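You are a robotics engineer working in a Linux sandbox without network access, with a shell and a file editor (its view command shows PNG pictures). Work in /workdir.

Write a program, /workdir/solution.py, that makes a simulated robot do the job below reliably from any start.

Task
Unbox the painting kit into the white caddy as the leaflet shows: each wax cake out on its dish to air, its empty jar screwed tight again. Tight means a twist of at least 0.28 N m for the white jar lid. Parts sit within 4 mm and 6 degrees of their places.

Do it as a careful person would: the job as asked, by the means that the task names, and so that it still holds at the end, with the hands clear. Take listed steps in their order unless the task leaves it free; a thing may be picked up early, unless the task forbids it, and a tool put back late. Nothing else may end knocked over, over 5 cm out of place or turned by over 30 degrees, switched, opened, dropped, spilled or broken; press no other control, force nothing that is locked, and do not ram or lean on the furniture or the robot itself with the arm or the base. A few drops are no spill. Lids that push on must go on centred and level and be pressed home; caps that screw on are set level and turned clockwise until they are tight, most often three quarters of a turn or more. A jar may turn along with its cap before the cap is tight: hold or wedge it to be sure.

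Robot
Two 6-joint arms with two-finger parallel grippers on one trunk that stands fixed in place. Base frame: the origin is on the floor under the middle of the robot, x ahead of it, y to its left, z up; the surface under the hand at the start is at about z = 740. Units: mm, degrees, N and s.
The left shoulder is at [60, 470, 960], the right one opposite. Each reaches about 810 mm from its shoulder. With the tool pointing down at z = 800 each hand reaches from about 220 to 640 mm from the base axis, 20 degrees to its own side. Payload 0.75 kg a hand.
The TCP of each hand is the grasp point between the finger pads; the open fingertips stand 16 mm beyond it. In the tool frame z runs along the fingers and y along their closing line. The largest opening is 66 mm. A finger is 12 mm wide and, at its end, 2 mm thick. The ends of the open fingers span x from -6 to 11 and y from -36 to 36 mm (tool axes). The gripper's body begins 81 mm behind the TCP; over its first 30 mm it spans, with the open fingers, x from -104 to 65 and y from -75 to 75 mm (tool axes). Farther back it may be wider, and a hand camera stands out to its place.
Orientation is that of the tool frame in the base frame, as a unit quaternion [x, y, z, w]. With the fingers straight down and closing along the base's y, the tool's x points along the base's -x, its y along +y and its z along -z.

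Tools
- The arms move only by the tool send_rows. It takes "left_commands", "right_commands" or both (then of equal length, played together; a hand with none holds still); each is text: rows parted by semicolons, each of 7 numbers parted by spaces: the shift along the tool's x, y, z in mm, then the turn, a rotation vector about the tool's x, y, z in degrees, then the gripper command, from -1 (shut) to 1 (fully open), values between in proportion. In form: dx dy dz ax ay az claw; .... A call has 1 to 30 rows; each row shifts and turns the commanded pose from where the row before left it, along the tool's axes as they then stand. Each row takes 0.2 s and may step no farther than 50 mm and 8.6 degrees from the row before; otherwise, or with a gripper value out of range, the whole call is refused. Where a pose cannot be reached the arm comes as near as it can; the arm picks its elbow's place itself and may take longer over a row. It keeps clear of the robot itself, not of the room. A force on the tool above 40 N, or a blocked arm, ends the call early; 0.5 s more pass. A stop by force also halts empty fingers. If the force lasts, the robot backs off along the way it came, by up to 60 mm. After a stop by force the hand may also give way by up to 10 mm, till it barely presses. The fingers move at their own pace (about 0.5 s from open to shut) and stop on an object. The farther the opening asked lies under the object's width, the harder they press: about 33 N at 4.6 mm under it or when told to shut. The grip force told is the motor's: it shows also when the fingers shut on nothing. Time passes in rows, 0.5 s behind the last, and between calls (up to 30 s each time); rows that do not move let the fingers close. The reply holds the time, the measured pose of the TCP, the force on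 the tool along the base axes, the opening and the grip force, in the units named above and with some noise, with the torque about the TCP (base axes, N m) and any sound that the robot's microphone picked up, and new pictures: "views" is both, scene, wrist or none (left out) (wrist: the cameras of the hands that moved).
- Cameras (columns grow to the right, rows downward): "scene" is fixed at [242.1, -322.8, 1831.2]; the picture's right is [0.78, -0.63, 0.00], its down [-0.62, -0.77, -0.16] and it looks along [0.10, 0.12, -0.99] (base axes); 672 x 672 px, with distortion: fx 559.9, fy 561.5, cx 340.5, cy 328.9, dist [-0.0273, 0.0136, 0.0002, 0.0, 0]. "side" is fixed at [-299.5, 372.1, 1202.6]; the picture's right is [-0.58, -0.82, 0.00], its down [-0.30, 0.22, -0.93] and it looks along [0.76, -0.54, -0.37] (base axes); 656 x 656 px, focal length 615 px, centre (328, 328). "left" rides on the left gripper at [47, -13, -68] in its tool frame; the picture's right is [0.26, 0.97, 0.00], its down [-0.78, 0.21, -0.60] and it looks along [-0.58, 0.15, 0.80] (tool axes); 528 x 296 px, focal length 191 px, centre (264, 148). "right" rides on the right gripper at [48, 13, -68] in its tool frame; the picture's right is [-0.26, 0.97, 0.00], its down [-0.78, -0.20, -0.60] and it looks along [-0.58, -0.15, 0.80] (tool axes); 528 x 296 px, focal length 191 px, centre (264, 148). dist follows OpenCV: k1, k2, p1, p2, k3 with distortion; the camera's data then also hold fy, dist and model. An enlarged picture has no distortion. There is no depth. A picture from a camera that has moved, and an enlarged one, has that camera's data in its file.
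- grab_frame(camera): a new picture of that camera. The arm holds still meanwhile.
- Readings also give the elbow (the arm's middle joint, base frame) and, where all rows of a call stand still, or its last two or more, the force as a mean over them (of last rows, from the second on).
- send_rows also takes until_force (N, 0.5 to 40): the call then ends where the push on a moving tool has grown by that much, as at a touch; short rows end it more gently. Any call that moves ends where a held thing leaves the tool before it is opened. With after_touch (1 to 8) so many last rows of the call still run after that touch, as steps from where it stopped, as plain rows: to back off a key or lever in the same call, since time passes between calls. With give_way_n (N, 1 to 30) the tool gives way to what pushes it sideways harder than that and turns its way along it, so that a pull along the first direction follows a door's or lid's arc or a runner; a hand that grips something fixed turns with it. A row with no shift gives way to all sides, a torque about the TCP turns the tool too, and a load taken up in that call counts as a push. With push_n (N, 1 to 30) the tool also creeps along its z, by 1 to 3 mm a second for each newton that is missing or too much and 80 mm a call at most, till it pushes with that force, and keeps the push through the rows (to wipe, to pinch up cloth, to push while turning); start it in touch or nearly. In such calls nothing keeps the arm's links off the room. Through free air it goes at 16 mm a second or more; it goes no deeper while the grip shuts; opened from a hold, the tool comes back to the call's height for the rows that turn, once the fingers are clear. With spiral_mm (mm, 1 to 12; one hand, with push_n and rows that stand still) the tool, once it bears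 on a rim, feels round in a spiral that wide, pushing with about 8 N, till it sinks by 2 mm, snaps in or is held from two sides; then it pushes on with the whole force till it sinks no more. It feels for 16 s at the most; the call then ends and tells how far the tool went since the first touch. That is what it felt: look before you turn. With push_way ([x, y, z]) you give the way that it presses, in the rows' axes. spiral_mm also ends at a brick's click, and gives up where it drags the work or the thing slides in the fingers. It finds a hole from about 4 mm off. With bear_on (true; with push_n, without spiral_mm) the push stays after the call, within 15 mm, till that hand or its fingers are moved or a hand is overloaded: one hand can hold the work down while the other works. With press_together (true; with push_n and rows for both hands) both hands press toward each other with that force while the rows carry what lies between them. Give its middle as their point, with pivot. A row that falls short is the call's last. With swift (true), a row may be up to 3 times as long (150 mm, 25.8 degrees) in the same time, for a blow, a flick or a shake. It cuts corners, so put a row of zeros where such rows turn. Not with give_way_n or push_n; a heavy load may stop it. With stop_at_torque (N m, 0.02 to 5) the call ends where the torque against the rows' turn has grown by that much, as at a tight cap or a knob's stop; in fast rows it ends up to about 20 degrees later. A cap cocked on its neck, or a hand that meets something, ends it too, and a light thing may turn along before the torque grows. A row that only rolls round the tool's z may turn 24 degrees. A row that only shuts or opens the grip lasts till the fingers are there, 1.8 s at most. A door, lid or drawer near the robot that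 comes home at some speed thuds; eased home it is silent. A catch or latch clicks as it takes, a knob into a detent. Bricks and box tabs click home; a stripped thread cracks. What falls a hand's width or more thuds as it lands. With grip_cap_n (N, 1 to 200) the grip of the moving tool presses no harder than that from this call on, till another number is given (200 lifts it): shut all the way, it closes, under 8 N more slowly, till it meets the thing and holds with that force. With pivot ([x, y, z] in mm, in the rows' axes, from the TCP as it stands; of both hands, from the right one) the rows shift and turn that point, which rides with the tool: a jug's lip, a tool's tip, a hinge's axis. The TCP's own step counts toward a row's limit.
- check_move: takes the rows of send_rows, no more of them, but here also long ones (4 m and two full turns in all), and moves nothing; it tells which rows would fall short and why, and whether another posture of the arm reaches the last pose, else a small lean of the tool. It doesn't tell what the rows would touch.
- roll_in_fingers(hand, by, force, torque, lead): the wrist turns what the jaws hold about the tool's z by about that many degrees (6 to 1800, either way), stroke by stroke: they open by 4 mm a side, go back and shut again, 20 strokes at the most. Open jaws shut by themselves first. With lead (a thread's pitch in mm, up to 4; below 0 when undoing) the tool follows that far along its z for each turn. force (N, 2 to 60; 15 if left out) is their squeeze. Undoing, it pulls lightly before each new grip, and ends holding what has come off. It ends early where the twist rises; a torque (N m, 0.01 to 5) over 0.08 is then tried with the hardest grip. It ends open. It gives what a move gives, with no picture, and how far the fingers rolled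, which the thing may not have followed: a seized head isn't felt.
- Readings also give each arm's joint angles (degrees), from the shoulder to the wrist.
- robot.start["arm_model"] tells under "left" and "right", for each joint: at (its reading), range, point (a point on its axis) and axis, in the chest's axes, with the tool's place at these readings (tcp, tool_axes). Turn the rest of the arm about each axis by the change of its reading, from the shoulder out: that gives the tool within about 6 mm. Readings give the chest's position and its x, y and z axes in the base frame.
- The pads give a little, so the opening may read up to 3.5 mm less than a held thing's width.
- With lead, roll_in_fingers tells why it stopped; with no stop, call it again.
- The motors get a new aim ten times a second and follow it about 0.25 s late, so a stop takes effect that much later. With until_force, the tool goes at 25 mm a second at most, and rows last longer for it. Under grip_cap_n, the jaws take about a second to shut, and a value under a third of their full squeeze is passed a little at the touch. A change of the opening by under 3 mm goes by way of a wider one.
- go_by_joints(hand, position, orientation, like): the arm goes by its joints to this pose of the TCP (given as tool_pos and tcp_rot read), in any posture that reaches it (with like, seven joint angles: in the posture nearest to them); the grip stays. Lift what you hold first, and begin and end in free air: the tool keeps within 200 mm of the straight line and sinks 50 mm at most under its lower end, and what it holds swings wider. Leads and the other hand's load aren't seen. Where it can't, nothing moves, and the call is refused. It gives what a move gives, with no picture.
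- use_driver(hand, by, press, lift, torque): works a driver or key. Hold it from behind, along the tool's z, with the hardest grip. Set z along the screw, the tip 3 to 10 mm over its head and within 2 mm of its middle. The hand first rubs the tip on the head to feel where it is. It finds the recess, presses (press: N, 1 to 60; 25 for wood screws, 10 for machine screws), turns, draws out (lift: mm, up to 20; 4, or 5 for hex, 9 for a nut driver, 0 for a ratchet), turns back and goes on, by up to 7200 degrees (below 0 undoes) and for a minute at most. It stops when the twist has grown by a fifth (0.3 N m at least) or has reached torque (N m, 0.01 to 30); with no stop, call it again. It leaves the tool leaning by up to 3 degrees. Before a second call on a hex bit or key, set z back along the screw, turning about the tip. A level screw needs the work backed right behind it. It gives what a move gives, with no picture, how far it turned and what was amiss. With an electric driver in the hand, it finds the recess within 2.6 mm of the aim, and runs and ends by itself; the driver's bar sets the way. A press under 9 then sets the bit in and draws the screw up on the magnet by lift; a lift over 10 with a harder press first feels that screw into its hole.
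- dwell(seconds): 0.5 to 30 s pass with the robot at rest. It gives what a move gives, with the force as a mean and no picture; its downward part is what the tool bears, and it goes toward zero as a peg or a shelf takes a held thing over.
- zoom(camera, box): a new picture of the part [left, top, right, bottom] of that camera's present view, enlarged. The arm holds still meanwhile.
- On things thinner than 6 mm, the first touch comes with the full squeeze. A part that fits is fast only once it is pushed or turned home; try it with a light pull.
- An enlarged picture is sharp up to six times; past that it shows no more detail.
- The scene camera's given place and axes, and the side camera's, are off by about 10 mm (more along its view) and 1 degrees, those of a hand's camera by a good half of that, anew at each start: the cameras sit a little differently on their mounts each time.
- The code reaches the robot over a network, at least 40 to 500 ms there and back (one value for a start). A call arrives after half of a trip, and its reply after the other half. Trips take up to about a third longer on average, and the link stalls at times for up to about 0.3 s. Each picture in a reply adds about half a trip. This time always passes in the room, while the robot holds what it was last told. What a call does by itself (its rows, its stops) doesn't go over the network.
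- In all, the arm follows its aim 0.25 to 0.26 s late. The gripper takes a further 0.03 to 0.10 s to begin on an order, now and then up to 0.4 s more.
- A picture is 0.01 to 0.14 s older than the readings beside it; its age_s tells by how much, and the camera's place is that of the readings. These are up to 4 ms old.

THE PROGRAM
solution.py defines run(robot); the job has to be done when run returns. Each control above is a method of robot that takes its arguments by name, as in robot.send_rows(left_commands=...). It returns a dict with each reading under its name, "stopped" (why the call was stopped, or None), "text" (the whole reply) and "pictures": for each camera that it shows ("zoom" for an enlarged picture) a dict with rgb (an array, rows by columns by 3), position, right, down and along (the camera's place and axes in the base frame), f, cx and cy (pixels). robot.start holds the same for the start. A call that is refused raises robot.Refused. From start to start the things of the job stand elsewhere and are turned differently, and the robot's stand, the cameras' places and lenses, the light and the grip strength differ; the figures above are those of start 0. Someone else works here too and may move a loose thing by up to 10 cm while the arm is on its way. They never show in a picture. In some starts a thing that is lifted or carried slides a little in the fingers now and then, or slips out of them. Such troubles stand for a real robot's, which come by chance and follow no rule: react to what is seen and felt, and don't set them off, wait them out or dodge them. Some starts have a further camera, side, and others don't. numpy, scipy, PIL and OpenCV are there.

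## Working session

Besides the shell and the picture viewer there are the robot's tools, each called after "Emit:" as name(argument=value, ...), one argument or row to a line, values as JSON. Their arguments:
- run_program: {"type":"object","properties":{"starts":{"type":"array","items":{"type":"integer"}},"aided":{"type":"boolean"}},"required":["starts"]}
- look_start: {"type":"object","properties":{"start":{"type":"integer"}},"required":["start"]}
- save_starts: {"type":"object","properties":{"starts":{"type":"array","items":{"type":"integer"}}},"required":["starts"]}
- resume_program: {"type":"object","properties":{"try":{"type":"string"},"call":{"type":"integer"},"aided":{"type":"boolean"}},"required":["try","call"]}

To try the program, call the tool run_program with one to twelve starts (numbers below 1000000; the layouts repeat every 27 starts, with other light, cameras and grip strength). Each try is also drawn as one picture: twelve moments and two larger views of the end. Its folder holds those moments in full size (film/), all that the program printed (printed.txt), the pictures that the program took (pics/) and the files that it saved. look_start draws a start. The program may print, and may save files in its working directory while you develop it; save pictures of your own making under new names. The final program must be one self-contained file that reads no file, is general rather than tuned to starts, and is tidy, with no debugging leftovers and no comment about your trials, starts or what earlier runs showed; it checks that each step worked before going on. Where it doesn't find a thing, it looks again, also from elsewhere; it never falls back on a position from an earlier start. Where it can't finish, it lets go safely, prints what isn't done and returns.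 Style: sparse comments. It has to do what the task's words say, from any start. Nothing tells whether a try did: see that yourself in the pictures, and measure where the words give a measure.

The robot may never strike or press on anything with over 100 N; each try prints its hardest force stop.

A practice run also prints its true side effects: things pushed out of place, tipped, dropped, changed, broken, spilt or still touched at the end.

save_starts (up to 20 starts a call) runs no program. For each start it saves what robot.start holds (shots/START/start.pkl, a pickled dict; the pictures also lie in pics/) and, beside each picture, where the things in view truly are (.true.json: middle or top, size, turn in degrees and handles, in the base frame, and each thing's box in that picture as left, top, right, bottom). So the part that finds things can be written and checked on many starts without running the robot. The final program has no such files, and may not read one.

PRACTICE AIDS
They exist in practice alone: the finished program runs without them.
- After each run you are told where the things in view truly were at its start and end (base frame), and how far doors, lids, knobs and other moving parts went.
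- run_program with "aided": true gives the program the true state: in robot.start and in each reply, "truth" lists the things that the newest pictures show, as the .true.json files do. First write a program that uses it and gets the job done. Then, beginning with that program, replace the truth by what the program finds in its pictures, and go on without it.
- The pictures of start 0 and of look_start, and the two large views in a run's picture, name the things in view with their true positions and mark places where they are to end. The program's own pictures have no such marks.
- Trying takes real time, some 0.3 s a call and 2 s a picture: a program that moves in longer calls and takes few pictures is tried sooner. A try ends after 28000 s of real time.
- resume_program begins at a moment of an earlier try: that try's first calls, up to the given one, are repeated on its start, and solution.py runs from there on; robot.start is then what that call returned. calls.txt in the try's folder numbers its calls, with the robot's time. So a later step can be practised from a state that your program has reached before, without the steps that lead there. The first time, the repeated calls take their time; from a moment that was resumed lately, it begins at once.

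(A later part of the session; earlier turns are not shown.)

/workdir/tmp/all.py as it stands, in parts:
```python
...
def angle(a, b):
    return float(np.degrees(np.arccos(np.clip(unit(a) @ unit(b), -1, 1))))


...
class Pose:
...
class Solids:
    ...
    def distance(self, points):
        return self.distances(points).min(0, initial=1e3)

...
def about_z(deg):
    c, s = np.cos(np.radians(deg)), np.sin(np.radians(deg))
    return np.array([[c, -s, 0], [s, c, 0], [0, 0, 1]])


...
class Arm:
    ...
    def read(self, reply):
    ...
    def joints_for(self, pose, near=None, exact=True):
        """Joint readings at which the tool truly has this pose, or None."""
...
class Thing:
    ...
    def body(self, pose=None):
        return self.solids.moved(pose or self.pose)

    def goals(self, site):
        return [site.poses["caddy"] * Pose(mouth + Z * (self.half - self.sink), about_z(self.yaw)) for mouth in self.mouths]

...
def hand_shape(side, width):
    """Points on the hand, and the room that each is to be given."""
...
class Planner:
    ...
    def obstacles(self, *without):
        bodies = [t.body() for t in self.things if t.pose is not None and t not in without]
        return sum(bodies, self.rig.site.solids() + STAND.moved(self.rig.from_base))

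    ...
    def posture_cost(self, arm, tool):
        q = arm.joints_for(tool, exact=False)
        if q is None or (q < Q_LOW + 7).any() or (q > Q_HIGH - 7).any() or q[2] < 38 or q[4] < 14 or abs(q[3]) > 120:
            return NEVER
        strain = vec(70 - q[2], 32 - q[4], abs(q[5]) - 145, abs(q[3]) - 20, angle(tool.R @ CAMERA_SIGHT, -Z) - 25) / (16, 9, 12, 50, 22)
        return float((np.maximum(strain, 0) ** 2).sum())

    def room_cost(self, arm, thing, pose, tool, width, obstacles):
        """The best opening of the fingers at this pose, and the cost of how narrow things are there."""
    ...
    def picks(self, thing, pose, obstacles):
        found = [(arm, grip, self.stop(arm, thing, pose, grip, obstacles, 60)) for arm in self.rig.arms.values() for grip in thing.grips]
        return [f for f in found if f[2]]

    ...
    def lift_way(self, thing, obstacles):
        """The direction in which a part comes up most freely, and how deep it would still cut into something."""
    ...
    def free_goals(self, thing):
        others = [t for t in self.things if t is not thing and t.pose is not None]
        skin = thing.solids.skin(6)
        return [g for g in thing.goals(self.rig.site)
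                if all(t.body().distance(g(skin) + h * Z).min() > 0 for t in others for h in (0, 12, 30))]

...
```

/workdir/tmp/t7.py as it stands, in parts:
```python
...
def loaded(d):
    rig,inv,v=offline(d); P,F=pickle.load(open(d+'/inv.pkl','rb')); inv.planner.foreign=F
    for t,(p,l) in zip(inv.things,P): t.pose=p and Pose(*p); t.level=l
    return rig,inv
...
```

```bash
cd /workdir; cat src/b_edges.py; cat exp/dbg.py exp/e6.py tmp/lib.py tmp/t7.py tmp/t2.py build.sh
```

```text
# ---------------------------------------------------------------- pictures and edge fitting

WHITE = vec(225, 225, 220)
WOOD = vec(190, 155, 100)
CREAM = vec(215, 200, 175)
PURPLE = vec(85, 58, 110)
LILAC = vec(175, 135, 195)
BLACK = vec(35, 35, 35)
SHADE = vec(140, 140, 135)
GREEN = vec(175, 190, 185)
RING = {"pink": vec(240, 140, 185), "blue": vec(65, 105, 205)}
PLASTIC = {"pink": vec(235, 115, 165), "blue": vec(35, 85, 200)}
WAX = {"pink": vec(240, 110, 115), "blue": vec(70, 140, 215)}
HUE = "hue"
FINE, ROUGH, CREASE = 1, 2, 3


class View:
    """A picture without distortion; pose takes camera axes (right, down, along) to the base frame."""

    def __init__(self, pic, gain=1.0):
        rgb = np.ascontiguousarray(pic["rgb"])
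        self.f, self.c = float(pic["f"]), vec(pic["cx"] - 0.5, pic["cy"] - 0.5)
        if pic.get("dist") is not None:
            K = np.array([[self.f, 0, self.c[0]], [0, pic.get("fy", self.f), self.c[1]], [0, 0, 1]])
            square = K.copy()
            square[1, 1] = self.f
            rgb = cv2.undistort(rgb, K, np.asarray(pic["dist"], float), None, square)
        self.img = (rgb * gain).astype(np.float32)
        self.size = vec(rgb.shape[1], rgb.shape[0])
        u, _, vt = np.linalg.svd(np.stack([pic["right"], pic["down"], pic["along"]], 1))
        self.told = Pose(pic["position"], u @ vt)
        self.pose = self.told
        self.hidden = np.zeros(rgb.shape[:2], np.float32)
        self.tints, self.chroma = {}, None

    def tint(self, thing):
        if thing.name not in self.tints:
            self.chroma = self.chroma or chroma(self.img)
            self.tints[thing.name] = thing.tint(*self.chroma).astype(np.float32)
        return self.tints[thing.name]

    def project(self, points, pose=None):
        pose = pose or self.pose
        d = (np.asarray(points, float) - pose.p) @ pose.R
        return d[..., :2] / np.maximum(d[..., 2:], 1e-3) * self.f + self.c

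    def ray(self, uv):
        d = (np.asarray(uv, float) - self.c) / self.f
        return unit(np.concatenate([d, np.ones(d.shape[:-1] + (1,))], -1) @ self.pose.R.T)

    def at_height(self, uv, z):
        d = self.ray(uv)
        return self.pose.p + d * ((z - self.pose.p[2]) / np.minimum(d[..., 2:], -1e-3))

    def inside(self, uv, margin=3):
        return ((uv > margin) & (uv < self.size - 1 - margin)).all(-1)

    def open_at(self, uv):
        return self.inside(uv, 4) & (self.sample(uv, self.hidden) < 0.5)

    def sample(self, uv, img=None):
        uv = np.clip(np.asarray(uv), -1e4, 1e4).astype(np.float32)
        img = self.img if img is None else img
        grid = np.resize(uv, (uv.size // 2048 + 1, min(uv.size // 2 + 1, 1024), 2))
        out = cv2.remap(img, grid, None, cv2.INTER_LINEAR, borderMode=cv2.BORDER_REPLICATE)
        return out.reshape(-1, *img.shape[2:])[:uv.size // 2].reshape(uv.shape[:-1] + img.shape[2:])

    def scale(self, point):
        """Pixels per millimetre at a point."""
        return self.f / max((np.asarray(point) - self.pose.p) @ self.pose.R[:, 2], 1.0)


class Edges:
    """Points on edges, with tangent t, outward direction n and the step in log colour along n."""

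    def __init__(self, p, t, n, step, tag=0):
        self.p = np.asarray(p, float).reshape(-1, 3)
        self.t, self.n, self.step = (np.broadcast_to(a, self.p.shape).astype(float) for a in (t, n, step))
        self.tag = np.broadcast_to(tag, len(self.p)).copy()

    def __len__(self):
        return len(self.p)

    def __getitem__(self, k):
        return Edges(self.p[k], self.t[k], self.n[k], self.step[k], self.tag[k])

    def __add__(self, other):
        return join([self, other])

    def moved(self, pose):
        return Edges(pose(self.p), self.t @ pose.R.T, self.n @ pose.R.T, self.step, self.tag)


def join(parts):
    return Edges(*(np.concatenate([getattr(e, k) for e in parts]) for k in ("p", "t", "n", "step", "tag")))


def contrast(inner, outer):
    """Colour step across an edge. With no outer colour any step will do; with HUE, light and shade don't count."""
    if outer is HUE:
        step = contrast(inner, vec(195, 188, 172))
        return step - step.mean()
    return np.zeros(3) if outer is None else np.log((outer + 10) / (inner + 10))


def circle(centre, radius, inner, outer, count=32, tag=0, axis=Z):
    u, v = across(axis)
    a = np.arange(count)[:, None] * 2 * np.pi / count
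    n = np.cos(a) * u + np.sin(a) * v
    return Edges(np.asarray(centre) + radius * n, np.cross(unit(axis), n), n, contrast(inner, outer), tag)


def segment(a, b, out, inner, outer, count, tag=0):
    a, b = np.asarray(a, float), np.asarray(b, float)
    s = (np.arange(count)[:, None] + 1.0) / (count + 1)
    return Edges(a + s * (b - a), unit(b - a), out, contrast(inner, outer), tag)


def rectangle(centre, hx, hy, inner, outer, gap=5.0, tag=0, trim=0.0):
    parts = []
    for out, along, reach, half in ((X, Y, hx, hy), (-X, Y, hx, hy), (Y, X, hy, hx), (-Y, X, hy, hx)):
        mid, half = np.asarray(centre) + out * reach, half - trim
        parts.append(segment(mid - along * half, mid + along * half, out, inner, outer, max(3, int(2 * half / gap)), tag))
    return join(parts)


def image_normals(view, e, pose=None):
    uv = view.project(e.p, pose)
    t = unit(view.project(e.p + 0.2 * e.t, pose) - uv)
    n = np.stack([t[:, 1], -t[:, 0]], 1)
    n *= np.where(((view.project(e.p + 0.2 * e.n, pose) - uv) * n).sum(1) < 0, -1, 1)[:, None]
    return uv, t, n


def match_edges(view, e, reach, pose=None):
    """For each model edge point, the best edge across it: image point, normal, weight, and whether it is in view."""
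    uv, t, n = image_normals(view, e, pose)
    s = np.arange(-np.ceil(reach) - 3, np.ceil(reach) + 3.01, 0.5)
    line = uv[:, None] + s[None, :, None] * n[:, None]
    profile = sum(view.sample(line + k * t[:, None]) for k in (-1, 0, 1)) / 3
    level = np.log(profile + 10)
    step = level[:, 6:] - level[:, :-6]
    want = unit(e.step)[:, None]
    along = (step * want).sum(2)
    rest = step - along[..., None] * want
    size = np.linalg.norm(e.step, axis=1)[:, None]
    by_hue = (np.abs(e.step.sum(1, keepdims=True)) < 1e-6) & (size > 0)
    stray = np.linalg.norm(rest - np.where(by_hue, 1.0, 0.6)[..., None] * rest.mean(2, keepdims=True), axis=2)
    rise = profile[:, 5:-1] - profile[:, 1:-5]
    sharp = np.where(by_hue, (rise * want).sum(2), np.linalg.norm(rise, axis=2))
    free = np.linalg.norm(step, axis=2)
    score = np.where(size > 0, np.minimum(along, 1.3 * size) - np.where(by_hue, 0.25, 0.7) * stray, np.minimum(free, 0.5))
    peak = np.zeros_like(sharp, bool)
    peak[:, 1:-1] = (sharp[:, 1:-1] >= sharp[:, :-2]) & (sharp[:, 1:-1] > sharp[:, 2:])
    s = s[3:-3]
    peak &= np.abs(s) <= reach + 0.5
    peak &= view.sample(line[:, 3:-3], view.hidden) < 0.5
    rated = np.where(peak, score * (1 - 0.5 * (s / (reach + 1)) ** 2), -1)
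    k, rows = np.clip(rated.argmax(1), 1, len(s) - 2), np.arange(len(e))
    a, b, c = sharp[rows, k - 1], sharp[rows, k], sharp[rows, k + 1]
    offset = s[k] + 0.5 * np.clip(0.5 * (a - c) / np.minimum(a - 2 * b + c, -1e-6), -1, 1)
    seen = view.open_at(uv)
    weight = np.clip(score[rows, k] / np.maximum(0.4 * size[:, 0], 0.12), 0, 1) * (rated[rows, k] > 0.05) * seen
    return uv + offset[:, None] * n, n, weight, seen


class Fit:
    """Result of fit_edges: parameters, their covariance, and the share of the edges in view that were found."""

    def __init__(self, x, info, found, seen, tags, misses):
        self.x, self.info, self.cov = x, info, np.linalg.inv(info)
        self.found, self.seen, self.tags, self.misses = found, seen, tags, misses
        self.count = int(found.sum())
        self.share = self.count / max(seen.sum(), 1)

    def share_of(self, *tags):
        mine = np.isin(self.tags, tags) & self.seen
        return (self.found & mine).sum() / max(mine.sum(), 1)


def fit_edges(scene, x, spread, reaches=(6, 4, 2.5, 2), prior=None, noise=1.2):
    """Adjusts x till the edges lie on those of the pictures; scene(x) lists (view, edges, camera pose, in sight)."""
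    x = np.array(x, float)
    centre = x.copy() if prior is None else np.asarray(prior, float)
    spread = np.asarray(spread, float)
    pull = np.diag(spread ** -2.0) if spread.ndim == 1 else np.linalg.inv(spread)

    def points(x):
        return np.concatenate([v.project(e.p, pose) for v, e, pose, _ in scene(x)])

    for reach in reaches:
        now = scene(x)
        found = [match_edges(v, e, reach, pose) for v, e, pose, _ in now]
        target, n, weight, seen = (np.concatenate(a) for a in zip(*found))
        sight = np.concatenate([np.broadcast_to(s, len(e)) for _, e, _, s in now])
        tags = np.concatenate([e.tag for _, e, _, _ in now])
        slack = np.where(tags == ROUGH, 1.8, 1.0)
        weight, seen, uv = weight * sight, seen & sight, points(x)
        J = np.stack([((points(x + 0.02 * d) - uv) * n).sum(1) / 0.02 for d in np.eye(len(x))], 1)
        gap = ((target - uv) * n).sum(1)
        dx = np.zeros(len(x))
        for width in np.geomspace(reach, max(0.2 * reach, 0.6), 6):
            w = weight / (1 + ((gap - J @ dx) / (width * slack)) ** 2) ** 2 / (noise * slack) ** 2
            info = J.T @ (J * w[:, None]) + pull
            dx = np.linalg.solve(info, J.T @ (w * gap) + pull @ (centre - x))
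        x = x + dx
    misses = gap - J @ dx
    return Fit(x, info, (weight > 0.3) & (np.abs(misses) < 1.2 * slack), seen, tags, misses)

import pickle, time
np.set_printoptions(suppress=True,linewidth=200,precision=2)
LOG=[]; KEEP={}; OUT=open('out.txt','w'); T0=time.time()
def say(*a): print(*a,file=OUT,flush=True)
_call=Rig.call
def call(self,control,**k):
    r=_call(self,control,**k)
    LOG.append(dict(c=control,k=k,r=dict(r),aim={n:a.aim.copy() for n,a in self.arms.items()},q={n:a.q.copy() for n,a in self.arms.items()}))
    if 'time' in r: self.time=r['time']
    if r.get('truth'): self.truth=r['truth']
    if control in ('send_rows','go_by_joints','roll_in_fingers') and extra(r): say('   !',len(LOG),control,extra(r))
    return r
Rig.call=call; Rig.time=0
_look=Arm.look
def look(self,*a,**k):
    b=self.pose; v=_look(self,*a,**k); LOG[-1]['cam']=(v.pose.p,v.pose.R); LOG[-1]['tool']=(v.tool.p,v.tool.R); LOG[-1]['width']=self.width; LOG[-1]['fixed']=v.fixed
    say('  look',len(LOG),self.name,v.fixed,self.pose.minus(b)); return v
Arm.look=look
KNOWN=('time','left_','right_','chest','left joints','right joints','taken')
def extra(r): return [t for t in r['text'].split('\n') if t.strip() and not t.startswith(KNOWN)]
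def st(a,tag):
    say(tag,'t',a.rig.time,'p',a.pose.p,'lead',a.aim-a.q,'F',a.force,a.torque,'w',a.width)
def save(): pickle.dump(LOG,open('log.pkl','wb')); pickle.dump(KEEP,open('keep.pkl','wb')); say('real',time.time()-T0)
def jpath(a,q): return [a.q+(q-a.q)*s for s in eased(np.abs(q-a.q).max()/5)]
def joint_move(a,q,**k): return a.follow(jpath(a,q),**k)
def parkq(a): return inverse(a.side,Pose([50,a.side*200,980],about_z(-a.side*90)@DOWN))
def tool(p,yaw,tilt=0): return Pose(p,about_z(yaw)@about_y(-tilt)@DOWN)
def reachable(a,T):
    while True:
        q=a.joints_for(T)
        if q is not None and q[2]>45: return q
        T=T.shifted(unit((a.rig.from_base(shoulder(a.side))-T.p)*[1,1,0])*15)
def run(robot):
  try:
    rig=Rig(robot); L,R=rig.arms['left'],rig.arms['right']
    for a in (L,R): a.anchor()
    say(rig.follow({a:jpath(a,parkq(a)) for a in (L,R)}))
    o=Overhead(rig); say('locate',o.locate(),o.gain); v=o.mosaic(); f=o.refine(v); say(f.x,f.count,f.share)
    rig.from_base=o.base_frame(); say('base',rig.from_base.inv().p,heading(rig.from_base.R[:,0]))
    KEEP.update(img=np.clip(v.img,0,255).astype(np.uint8),hidden=v.hidden>0,f=v.f,c=v.c,pose=(v.pose.p,v.pose.R),to_work=(o.to_work.p,o.to_work.R),gain=o.gain)
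    say('real',time.time()-T0,rig.time)
    for a in (L,R):
        s=a.side
        joint_move(a,reachable(a,tool([-70,s*60,960],-s*30,0)))
        vs=[]
        for w in (66,40):
            a.grip(w); vs.append((a.picture((144,70,384,204)),a.width))
        say('mount',a.learn_mount(vs),a.x[MOUNT]); a.grip(66)
        v=a.look(); a.gain=rig.site.colour_gain([v]); say('gain',a.gain)
        for T in [tool([-110,s*120,880],-s*80,10),tool([-90,s*300,870],-s*5,10),tool([10,s*300,880],s*140,-25)]:
            q=reachable(a,T); T=a.true_pose(q); joint_move(a,q); a.look()
            t=rig.time; m=T.minus(a.pose); e=a.settle(T); say('settle',m,'->',round(e,1),T.minus(a.pose),'dt',round(rig.time-t,1))
        say(a.x); say(a.lead)
        joint_move(a,parkq(a))
  finally: save()
import glob,pickle
src=''.join(open(f).read() for f in sorted(glob.glob('/workdir/src/[a-y]_*.py')))
exec(compile(src,'/workdir/tmp/all.py','exec'),globals())
open('/workdir/tmp/all.py','w').write(src)
import sys; sys.path.insert(0,'/workdir/tmp')
from mont import mont
np.set_printoptions(suppress=True,linewidth=200,precision=2)
def draw(v,e,pose=None,ok=None,k=1,im=None):
    if im is None:
        im=np.clip(v.img,0,255).astype(np.uint8); im=cv2.resize(im,None,fx=k,fy=k,interpolation=cv2.INTER_CUBIC)
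    uv=(v.project(e.p if hasattr(e,'p') else e,pose)+0.5)*k-0.5
    for i,u in enumerate(uv):
        if np.abs(u).max()<5000: cv2.circle(im,tuple(int(round(a*16)) for a in u),14,(0,255,0) if ok is None or ok[i] else (255,0,0),-1,cv2.LINE_AA,4)
    return im
def caddy_of(s):
    from truth import truth
    C=np.array([t for t in truth(s%27) if 'tweez' in t['name']][0]['centre'])+[43,282,0]; C=np.round((C-[20,-5,0])/50)*50+[20,-5,0]; C[2]=0
    return C
def mosaic_of(d):
    K=pickle.load(open(d+'/keep.pkl','rb')); R=K['pose'][1]
    v=View(dict(rgb=K['img'],f=K['f'],cx=K['c'][0]+.5,cy=K['c'][1]+.5,position=K['pose'][0],right=R[:,0],down=R[:,1],along=R[:,2])); v.hidden=K['hidden'].astype(np.float32)
    return v
def u8(img): return np.clip(img,0,255).astype(np.uint8)
def show(im,name='m'): cv2.imwrite(f'/workdir/tmp/{name}.png',np.ascontiguousarray(u8(im)[...,::-1]))
__name__='x'; exec(open('/workdir/tmp/t2.py').read()); import time
class Fake:
    def __init__(s,d): s.start=pickle.load(open('shots/0/start.pkl','rb'))
def offline(d):
    rig=Rig(Fake(d)); s=int(d.split('start')[1]); rig.from_base=Pose(-caddy_of(s)); inv=Inventory(rig); v=mosaic_of(d)
    inv.overhead.mosaic=lambda: v; inv.overhead.refine=lambda v:None
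    return rig,inv,v
def err(th,T):
    c=[t for t in T if t.name==th.name]
    if th.pose is None: return 'MISSING'
    if not c: return 'none'
    pose=th.pose; t=min(c,key=lambda t:norm(t.pose.p-pose.p)); tilt=angle(pose.R[:,2],Z)
    return f"d{np.round(pose.p-t.pose.p,1)} tilt {tilt:.0f}/{t.t['tilt']}" if norm(pose.p-t.pose.p)>2 or abs(tilt-t.t['tilt'])>3 else ''
if sys.argv[1]=='survey':
  for d in sys.argv[2:]:
    rig,inv,v=offline(d); T=survey_truth(d); t0=time.time(); inv.survey()
    print(d[-7:],f'{time.time()-t0:.0f}s',*[f'{t.name}: {err(t,T)};' for t in inv.things if err(t,T)],[(n,p.p) for n,p in rig.site.poses.items() if p is not FIXTURES[n][0]])
    pickle.dump(([(t.pose and (t.pose.p,t.pose.R),t.level) for t in inv.things],inv.planner.foreign),open(d+'/inv.pkl','wb'))
    im=u8(cv2.resize(v.img,None,fx=.25,fy=.25,interpolation=cv2.INTER_AREA)); g=np.argwhere((inv.planner.foreign>0)&(inv.planner.foreign<6))*4-FIELD
    for u in (v.project(np.c_[g,np.full(len(g),740)])/4).astype(int): cv2.circle(im,tuple(u.tolist()),1,(255,0,0),-1)
    show(im,'f'+d[-2:])
def loaded(d):
    rig,inv,v=offline(d); P,F=pickle.load(open(d+'/inv.pkl','rb')); inv.planner.foreign=F
    for t,(p,l) in zip(inv.things,P): t.pose=p and Pose(*p); t.level=l
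    return rig,inv
def tilt(T): return f"{angle(T.R[:,2],-Z)*np.sign(T.R[2,0]):.0f}"
if sys.argv[1]=='plan':
  for d in sys.argv[2:]:
    rig,inv=loaded(d); P=inv.planner; t0=time.time(); out=[]
    for th in inv.things:
        for k in range(4):
            if th.pose is None or th.placed: break
            m=P.next_transfer(th)
            if m is None: out.append(th.name+' NONE'); break
            out.append(f"{m.thing.name[0]}{m.thing.noun.split()[-1]}:{m.arm.name[0].upper()}{tilt(m.pick.tool)}/{tilt(m.drop.tool)}{'' if m.final else '>'} {m.pick.cost:.0f}+{m.drop.cost:.0f}")
            m.thing.pose=m.goal; m.thing.placed=m.final; m.thing.level=True
    print(d[-7:],caddy_of(int(d[-2:]))[:2],f'{time.time()-t0:.0f}s',' | '.join(out))
exec(open('/workdir/tmp/lib.py').read())
from truth import truth
def true_things(T,C):
    out=[]
    lids=[t for t in T if 'lid' in t['name']]
    for t in T:
        n=t['name']; c=np.array(t['centre'])-C; col=n.split()[0]
        R=about_z(t['yaw'])@about_y(t['tilt'])
        if 'cake' in n: th=Cake(col)
        elif n=='wax jar':
            th=Jar(); 
            if t['tilt'] and lids:
                l=min(lids,key=lambda l:norm(np.array(l['centre'])-t['centre'])); d=np.array(l['centre'])-t['centre']; R=about_z(heading(d))@about_y(t['tilt'])
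            c=c+R[:,2]*1.5
        elif 'tray' in n: th=Tray()
        elif 'tube' in n: th=Tube(col)
        elif 'pen' in n: th=Pen(col); R=about_y(-90)
        elif 'tweez' in n: th=Tweezers(); R=about_y(-90)
        else: continue
        th.pose=Pose(c,R); th.t=t; out.append(th)
    return out
def survey_truth(d):
    s=int(d.split('start')[1]); K=pickle.load(open(d+'/keep.pkl','rb'))
    return true_things(K['truth'][1] if 'truth' in K else truth(s%27),caddy_of(s))
def crop(v,th,pose=None,k=3,r=60,ok=None,e=None):
    pose=pose or th.pose
    u=v.project(pose.p).astype(int); e=th.outline(pose.inv()(v.pose.p)).moved(pose) if e is None else e
    import copy; w=copy.copy(v); a=np.clip(u-r,0,v.size.astype(int)-2*r); w.img=v.img[a[1]:a[1]+2*r,a[0]:a[0]+2*r]; w.c=v.c-a
    return draw(w,e,ok=ok,k=k)
if __name__=='__main__':
  ims=[]
  for s in (30,32,43):
    d=f'runs/012_start{s}'; v=mosaic_of(d)
    T=survey_truth(d)
    for th in T:
        if s==30 or isinstance(th,(Tube,Jar)) and th.t['tilt']==0 or isinstance(th,Tray) and s==32: ims.append(crop(v,th,r=120 if th.half>50 else 90 if isinstance(th,Tray) else 60,k=1.5 if th.half>50 else 2 if isinstance(th,Tray) else 3))
  mont(ims[:20],5,'tmp/m.png')
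#!/bin/bash
# build.sh [extra files]: solution.py = src/[a-y]_*.py + extras (default src/z_main.py)
cd /workdir; cat src/[a-y]_*.py ${@:-src/z_main.py} > solution.py
```

```bash
cd /workdir; cat > tmp/t8.py <<'EOF'
import sys; sys.argv=['x','none']
exec(open('/workdir/tmp/t7.py').read())
rig,inv=loaded('runs/011_start27'); P=inv.planner
for th in (inv.things[0],inv.things[10]):
    print(th.name,th.pose.p,th.pose.R[:,2],th.pose.R[:,0])
    ob=P.obstacles(th)
    print('goals',len(P.free_goals(th)),P.lift_way(th,ob))
    pk=P.picks(th,th.pose,ob); print([(a.name,round(angle(g.pose.R[:,2],-Z)),round(s.cost,1)) for a,g,s in pk])
    g0=th.goals(rig.site)[0]
    pk=P.picks(th,g0,ob); print('goal',[(a.name,round(angle(g.pose.R[:,2],-Z)),round(s.cost,1)) for a,g,s in pk])
    for pose in (th.pose,g0):
      for g in th.grips[:4]:
        t=pose*g.pose
        pts,room=hand_shape(1.0,g.width+8); pts=t(pts); d=ob.distance(pts)-room; k=d.argmin(); d2=th.body(pose).distance(pts)-0.3*room
        print(t.p,t.R[:,2],d[k],pts[k],d2.min(),pts[d2.argmin()])
EOF
python3 tmp/t8.py
```

```text
pink wax cake [-104.96  330.07  757.99] [0. 0. 1.] [ 1. -0. -0.]
goals 1 (array([0., 0., 1.]), 0)
[('left', 0, np.float64(1.9)), ('left', 12, np.float64(1.6)), ('left', 12, np.float64(2.7)), ('left', 24, np.float64(1.6)), ('left', 24, np.float64(4.1)), ('left', 34, np.float64(1.6))]
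goal []
[-101.65  330.08  771.69] [-0. -0. -1.] -5.537456750309293 [-91.43 361.29 779.67] 4.074923358597662 [-103.29  311.57  755.71]
[-99.2  330.08 771.7 ] [-0.21 -0.   -0.98] -6.621672381018857 [-93.24 361.29 778.59] 4.018651689919196 [-104.13  311.57  756.4 ]
[-104.25  330.08  773.07] [ 0.21 -0.   -0.98] -3.9746332123592056 [-96.61 358.98 777.74] 4.018651689919196 [-105.79  348.57  756.38]
[-96.66 330.08 771.  ] [-0.41 -0.   -0.91] -7.671491864568869 [-80.42 363.61 777.97] 4.002287467552403 [-104.67  348.57  757.04]
[-57.7  36.  779.7] [ 0.  0. -1.] -1.2999999999999545 [-66.   54.5 763.7] 4.074923358597683 [-62.67  54.5  763.7 ]
[-55.24  36.   779.7 ] [-0.21  0.   -0.98] -1.3000000000000682 [-56.91  54.5  763.7 ] 4.018651689919206 [-60.17  54.5  764.39]
[-60.3   36.   781.08] [ 0.21  0.   -0.98] -1.3000000000000682 [-65.09  54.5  763.7 ] 4.018651689919206 [-61.83  54.5  764.39]
[-52.71  36.   779.01] [-0.41  0.   -0.91] -1.2999999999999545 [-57.66  54.5  763.7 ] 4.002287467552435 [-60.71  54.5  765.06]
tweezers [ -42.82 -282.02  773.5 ] [-1. -0.  0.] [-0. -0. -1.]
goals 1 (array([0., 0., 1.]), 0)
[]
goal [('right', 45, np.float64(0.8)), ('right', 52, np.float64(1.6)), ('right', 60, np.float64(2.6)), ('right', 68, np.float64(3.4)), ('right', 52, np.float64(9.7)), ('right', 60, np.float64(12.8)), ('right', 68, np.float64(16.0))]
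[ -54.85 -282.03  764.8 ] [0.71 0.   0.71] -76.69109587102582 [-133.46 -322.07  669.69] 3.999999999999968 [ -42.33 -273.02  774.91]
[ -53.76 -282.03  764.38] [0.62 0.   0.79] -76.49350104596249 [-112.3  -242.07  670.51] 3.999999999999952 [ -42.57 -273.02  775.93]
[ -52.46 -282.03  764.05] [0.5  0.   0.87] -76.70989401546547 [-109.   -357.07  669.71] 4.1386255852745455 [ -42.99 -273.02  777.06]
[ -51.13 -282.03  763.92] [0.37 0.   0.93] -76.33599438246165 [-113.99 -242.07  670.66] 4.242499999999945 [ -43.68 -272.78  775.46]
[ 73.7    0.   838.03] [-0.71  0.   -0.71] 24.51471862576136 [ 63.59   9.   825.51] 4.0 [ 63.59   9.   825.51]
[ 74.12   0.   836.94] [-0.79  0.   -0.62] 24.750315904686772 [ 62.56   9.   825.75] 4.0 [ 62.56   9.   825.75]
[ 74.44   0.   835.64] [-0.87  0.   -0.5 ] 25.1698729810779 [ 61.44   9.   826.17] 4.13862558527457 [ 61.44   9.   826.17]
[ 74.58   0.   834.31] [-0.93  0.   -0.37] 25.383553692824076 [ 91.13  11.81 828.06] 4.2425 [ 63.03   9.24 826.86]
```

```bash
cd /workdir; cat > tmp/t8.py <<'EOF'
import sys; sys.argv=['x','none']
exec(open('/workdir/tmp/t7.py').read())
rig,inv=loaded('runs/011_start27'); P=inv.planner
R=rig.arms['right']
for th in (inv.things[8],inv.things[10],):
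    print(th.name,th.pose.p,th.pose.R[:,2],th.pose.R[:,0])
    ob=P.obstacles(th)
    for g in th.grips:
      for spin in (0,180):
        t=th.pose*Pose(R=about_z(spin))*g.pose
        if t.R[2,2]>-0.3: continue
        pts,room=hand_shape(-1.0,g.width+8); pts=t(pts); d=ob.distance(pts)-room; k=d.argmin()
        print(t.p,t.R[:,2],t.R[:,0],R.joints_for(t,exact=False),P.posture_cost(R,t),d[k],pts[k],P.room_cost(R,th,th.pose,t,g.width,ob))
EOF
python3 tmp/t8.py
```

```text
pink pen [ -43.02 -227.33  777.4 ] [-1. -0.  0.] [-0. -0. -1.]
[ -59.05 -227.34  786.1 ] [ 0.71  0.   -0.71] [-0.71 -0.   -0.71] [  22.69   20.5   146.77 -150.44   33.54  171.15] 1000000.0 8.281719391253198 [ -78.21 -215.53  785.32] (np.float64(0.0), 22)
[ -57.96 -227.34  786.52] [ 0.62  0.   -0.79] [-0.79 -0.   -0.62] [  20.95   17.63  143.43 -142.65   21.25  161.35] 1000000.0 11.12759381128615 [ -77.07 -215.53  788.09] (np.float64(0.0), 22)
[ -56.66 -227.34  786.84] [ 0.5   0.   -0.87] [-0.87 -0.   -0.5 ] [  19.08   16.13  138.74 -110.21   10.02  127.16] 1000000.0 14.518429190664548 [ -75.37 -215.53  791.05] (np.float64(0.0), 22)
[ -55.33 -227.34  786.98] [ 0.37  0.   -0.93] [-0.93 -0.   -0.37] [ 17.39  16.3  133.33 -34.9   11.27  50.56] 1000000.0 16.034678141053746 [ -57.03 -216.74  769.03] (np.float64(0.0), 22)
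[ -63.16 -227.34  782.46] [ 0.62  0.   -0.79] [0.79 0.   0.62] [  21.39   18.23  144.37 -144.23   22.57  -16.5 ] 1000000.0 6.831150890382564 [ -80.62 -215.53  785.32] (np.float64(0.0), 22)
[ -62.37 -227.34  783.54] [ 0.5   0.   -0.87] [0.87 0.   0.5 ] [  19.49   16.31  139.88 -116.09   10.69  -46.49] 1000000.0 10.531892171201871 [ -79.26 -215.53  788.8 ] (np.float64(0.0), 22)
[ -61.45 -227.34  784.51] [ 0.37  0.   -0.93] [0.93 0.   0.37] [  17.76   16.13  134.61  -38.8    10.5  -125.15] 1000000.0 13.787993047351822 [ -73.92 -216.01  788.1 ] (np.float64(0.0), 22)
tweezers [ -42.82 -282.02  773.5 ] [-1. -0.  0.] [-0. -0. -1.]
[ -54.85 -282.03  782.2 ] [ 0.71  0.   -0.71] [-0.71 -0.   -0.71] [   8.77   20.96  148.83 -169.16   34.93  177.28] 1000000.0 8.961125682341345 [-151.02 -257.06  782.2 ] (np.float64(0.0), 22)
[ -53.76 -282.03  782.62] [ 0.62  0.   -0.79] [-0.79 -0.   -0.62] [   8.05   17.82  145.36 -166.37   21.46  173.63] 1000000.0 11.902459175370495 [ -50.45 -271.43  764.9 ] (np.float64(0.0), 22)
[ -52.46 -282.03  782.94] [ 0.5  -0.   -0.87] [-0.87 -0.   -0.5 ] [   7.3    16.15  140.51 -150.5     7.41  157.01] 1000000.0 11.934725908745577 [ -51.65 -271.43  764.93] (np.float64(0.0), 22)
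[ -51.13 -282.02  783.08] [ 0.37 -0.   -0.93] [-0.93 -0.   -0.37] [  6.63  16.25 134.93 -19.7    7.38  25.67] 1000000.0 12.133644856873048 [ -52.83 -271.43  765.13] (np.float64(0.0), 22)
[ -58.96 -282.03  778.56] [ 0.62  0.   -0.79] [0.79 0.   0.62] [   8.23   18.47  146.34 -167.     23.05   -5.51] 1000000.0 11.392497856049909 [ -88.04 -314.02  788.83] (np.float64(0.0), 22)
[ -58.18 -282.03  779.64] [ 0.5  -0.   -0.87] [0.87 0.   0.5 ] [   7.46   16.36  141.68 -154.47    8.66  -18.83] 1000000.0 11.934725908745577 [ -51.65 -271.43  764.93] (np.float64(0.0), 22)
[ -57.25 -282.03  780.61] [ 0.37 -0.   -0.93] [0.93 0.   0.37] [   6.77   16.09  136.25  -23.65    6.33 -150.22] 1000000.0 12.133644856872934 [ -52.83 -271.43  765.13] (np.float64(0.0), 22)
```

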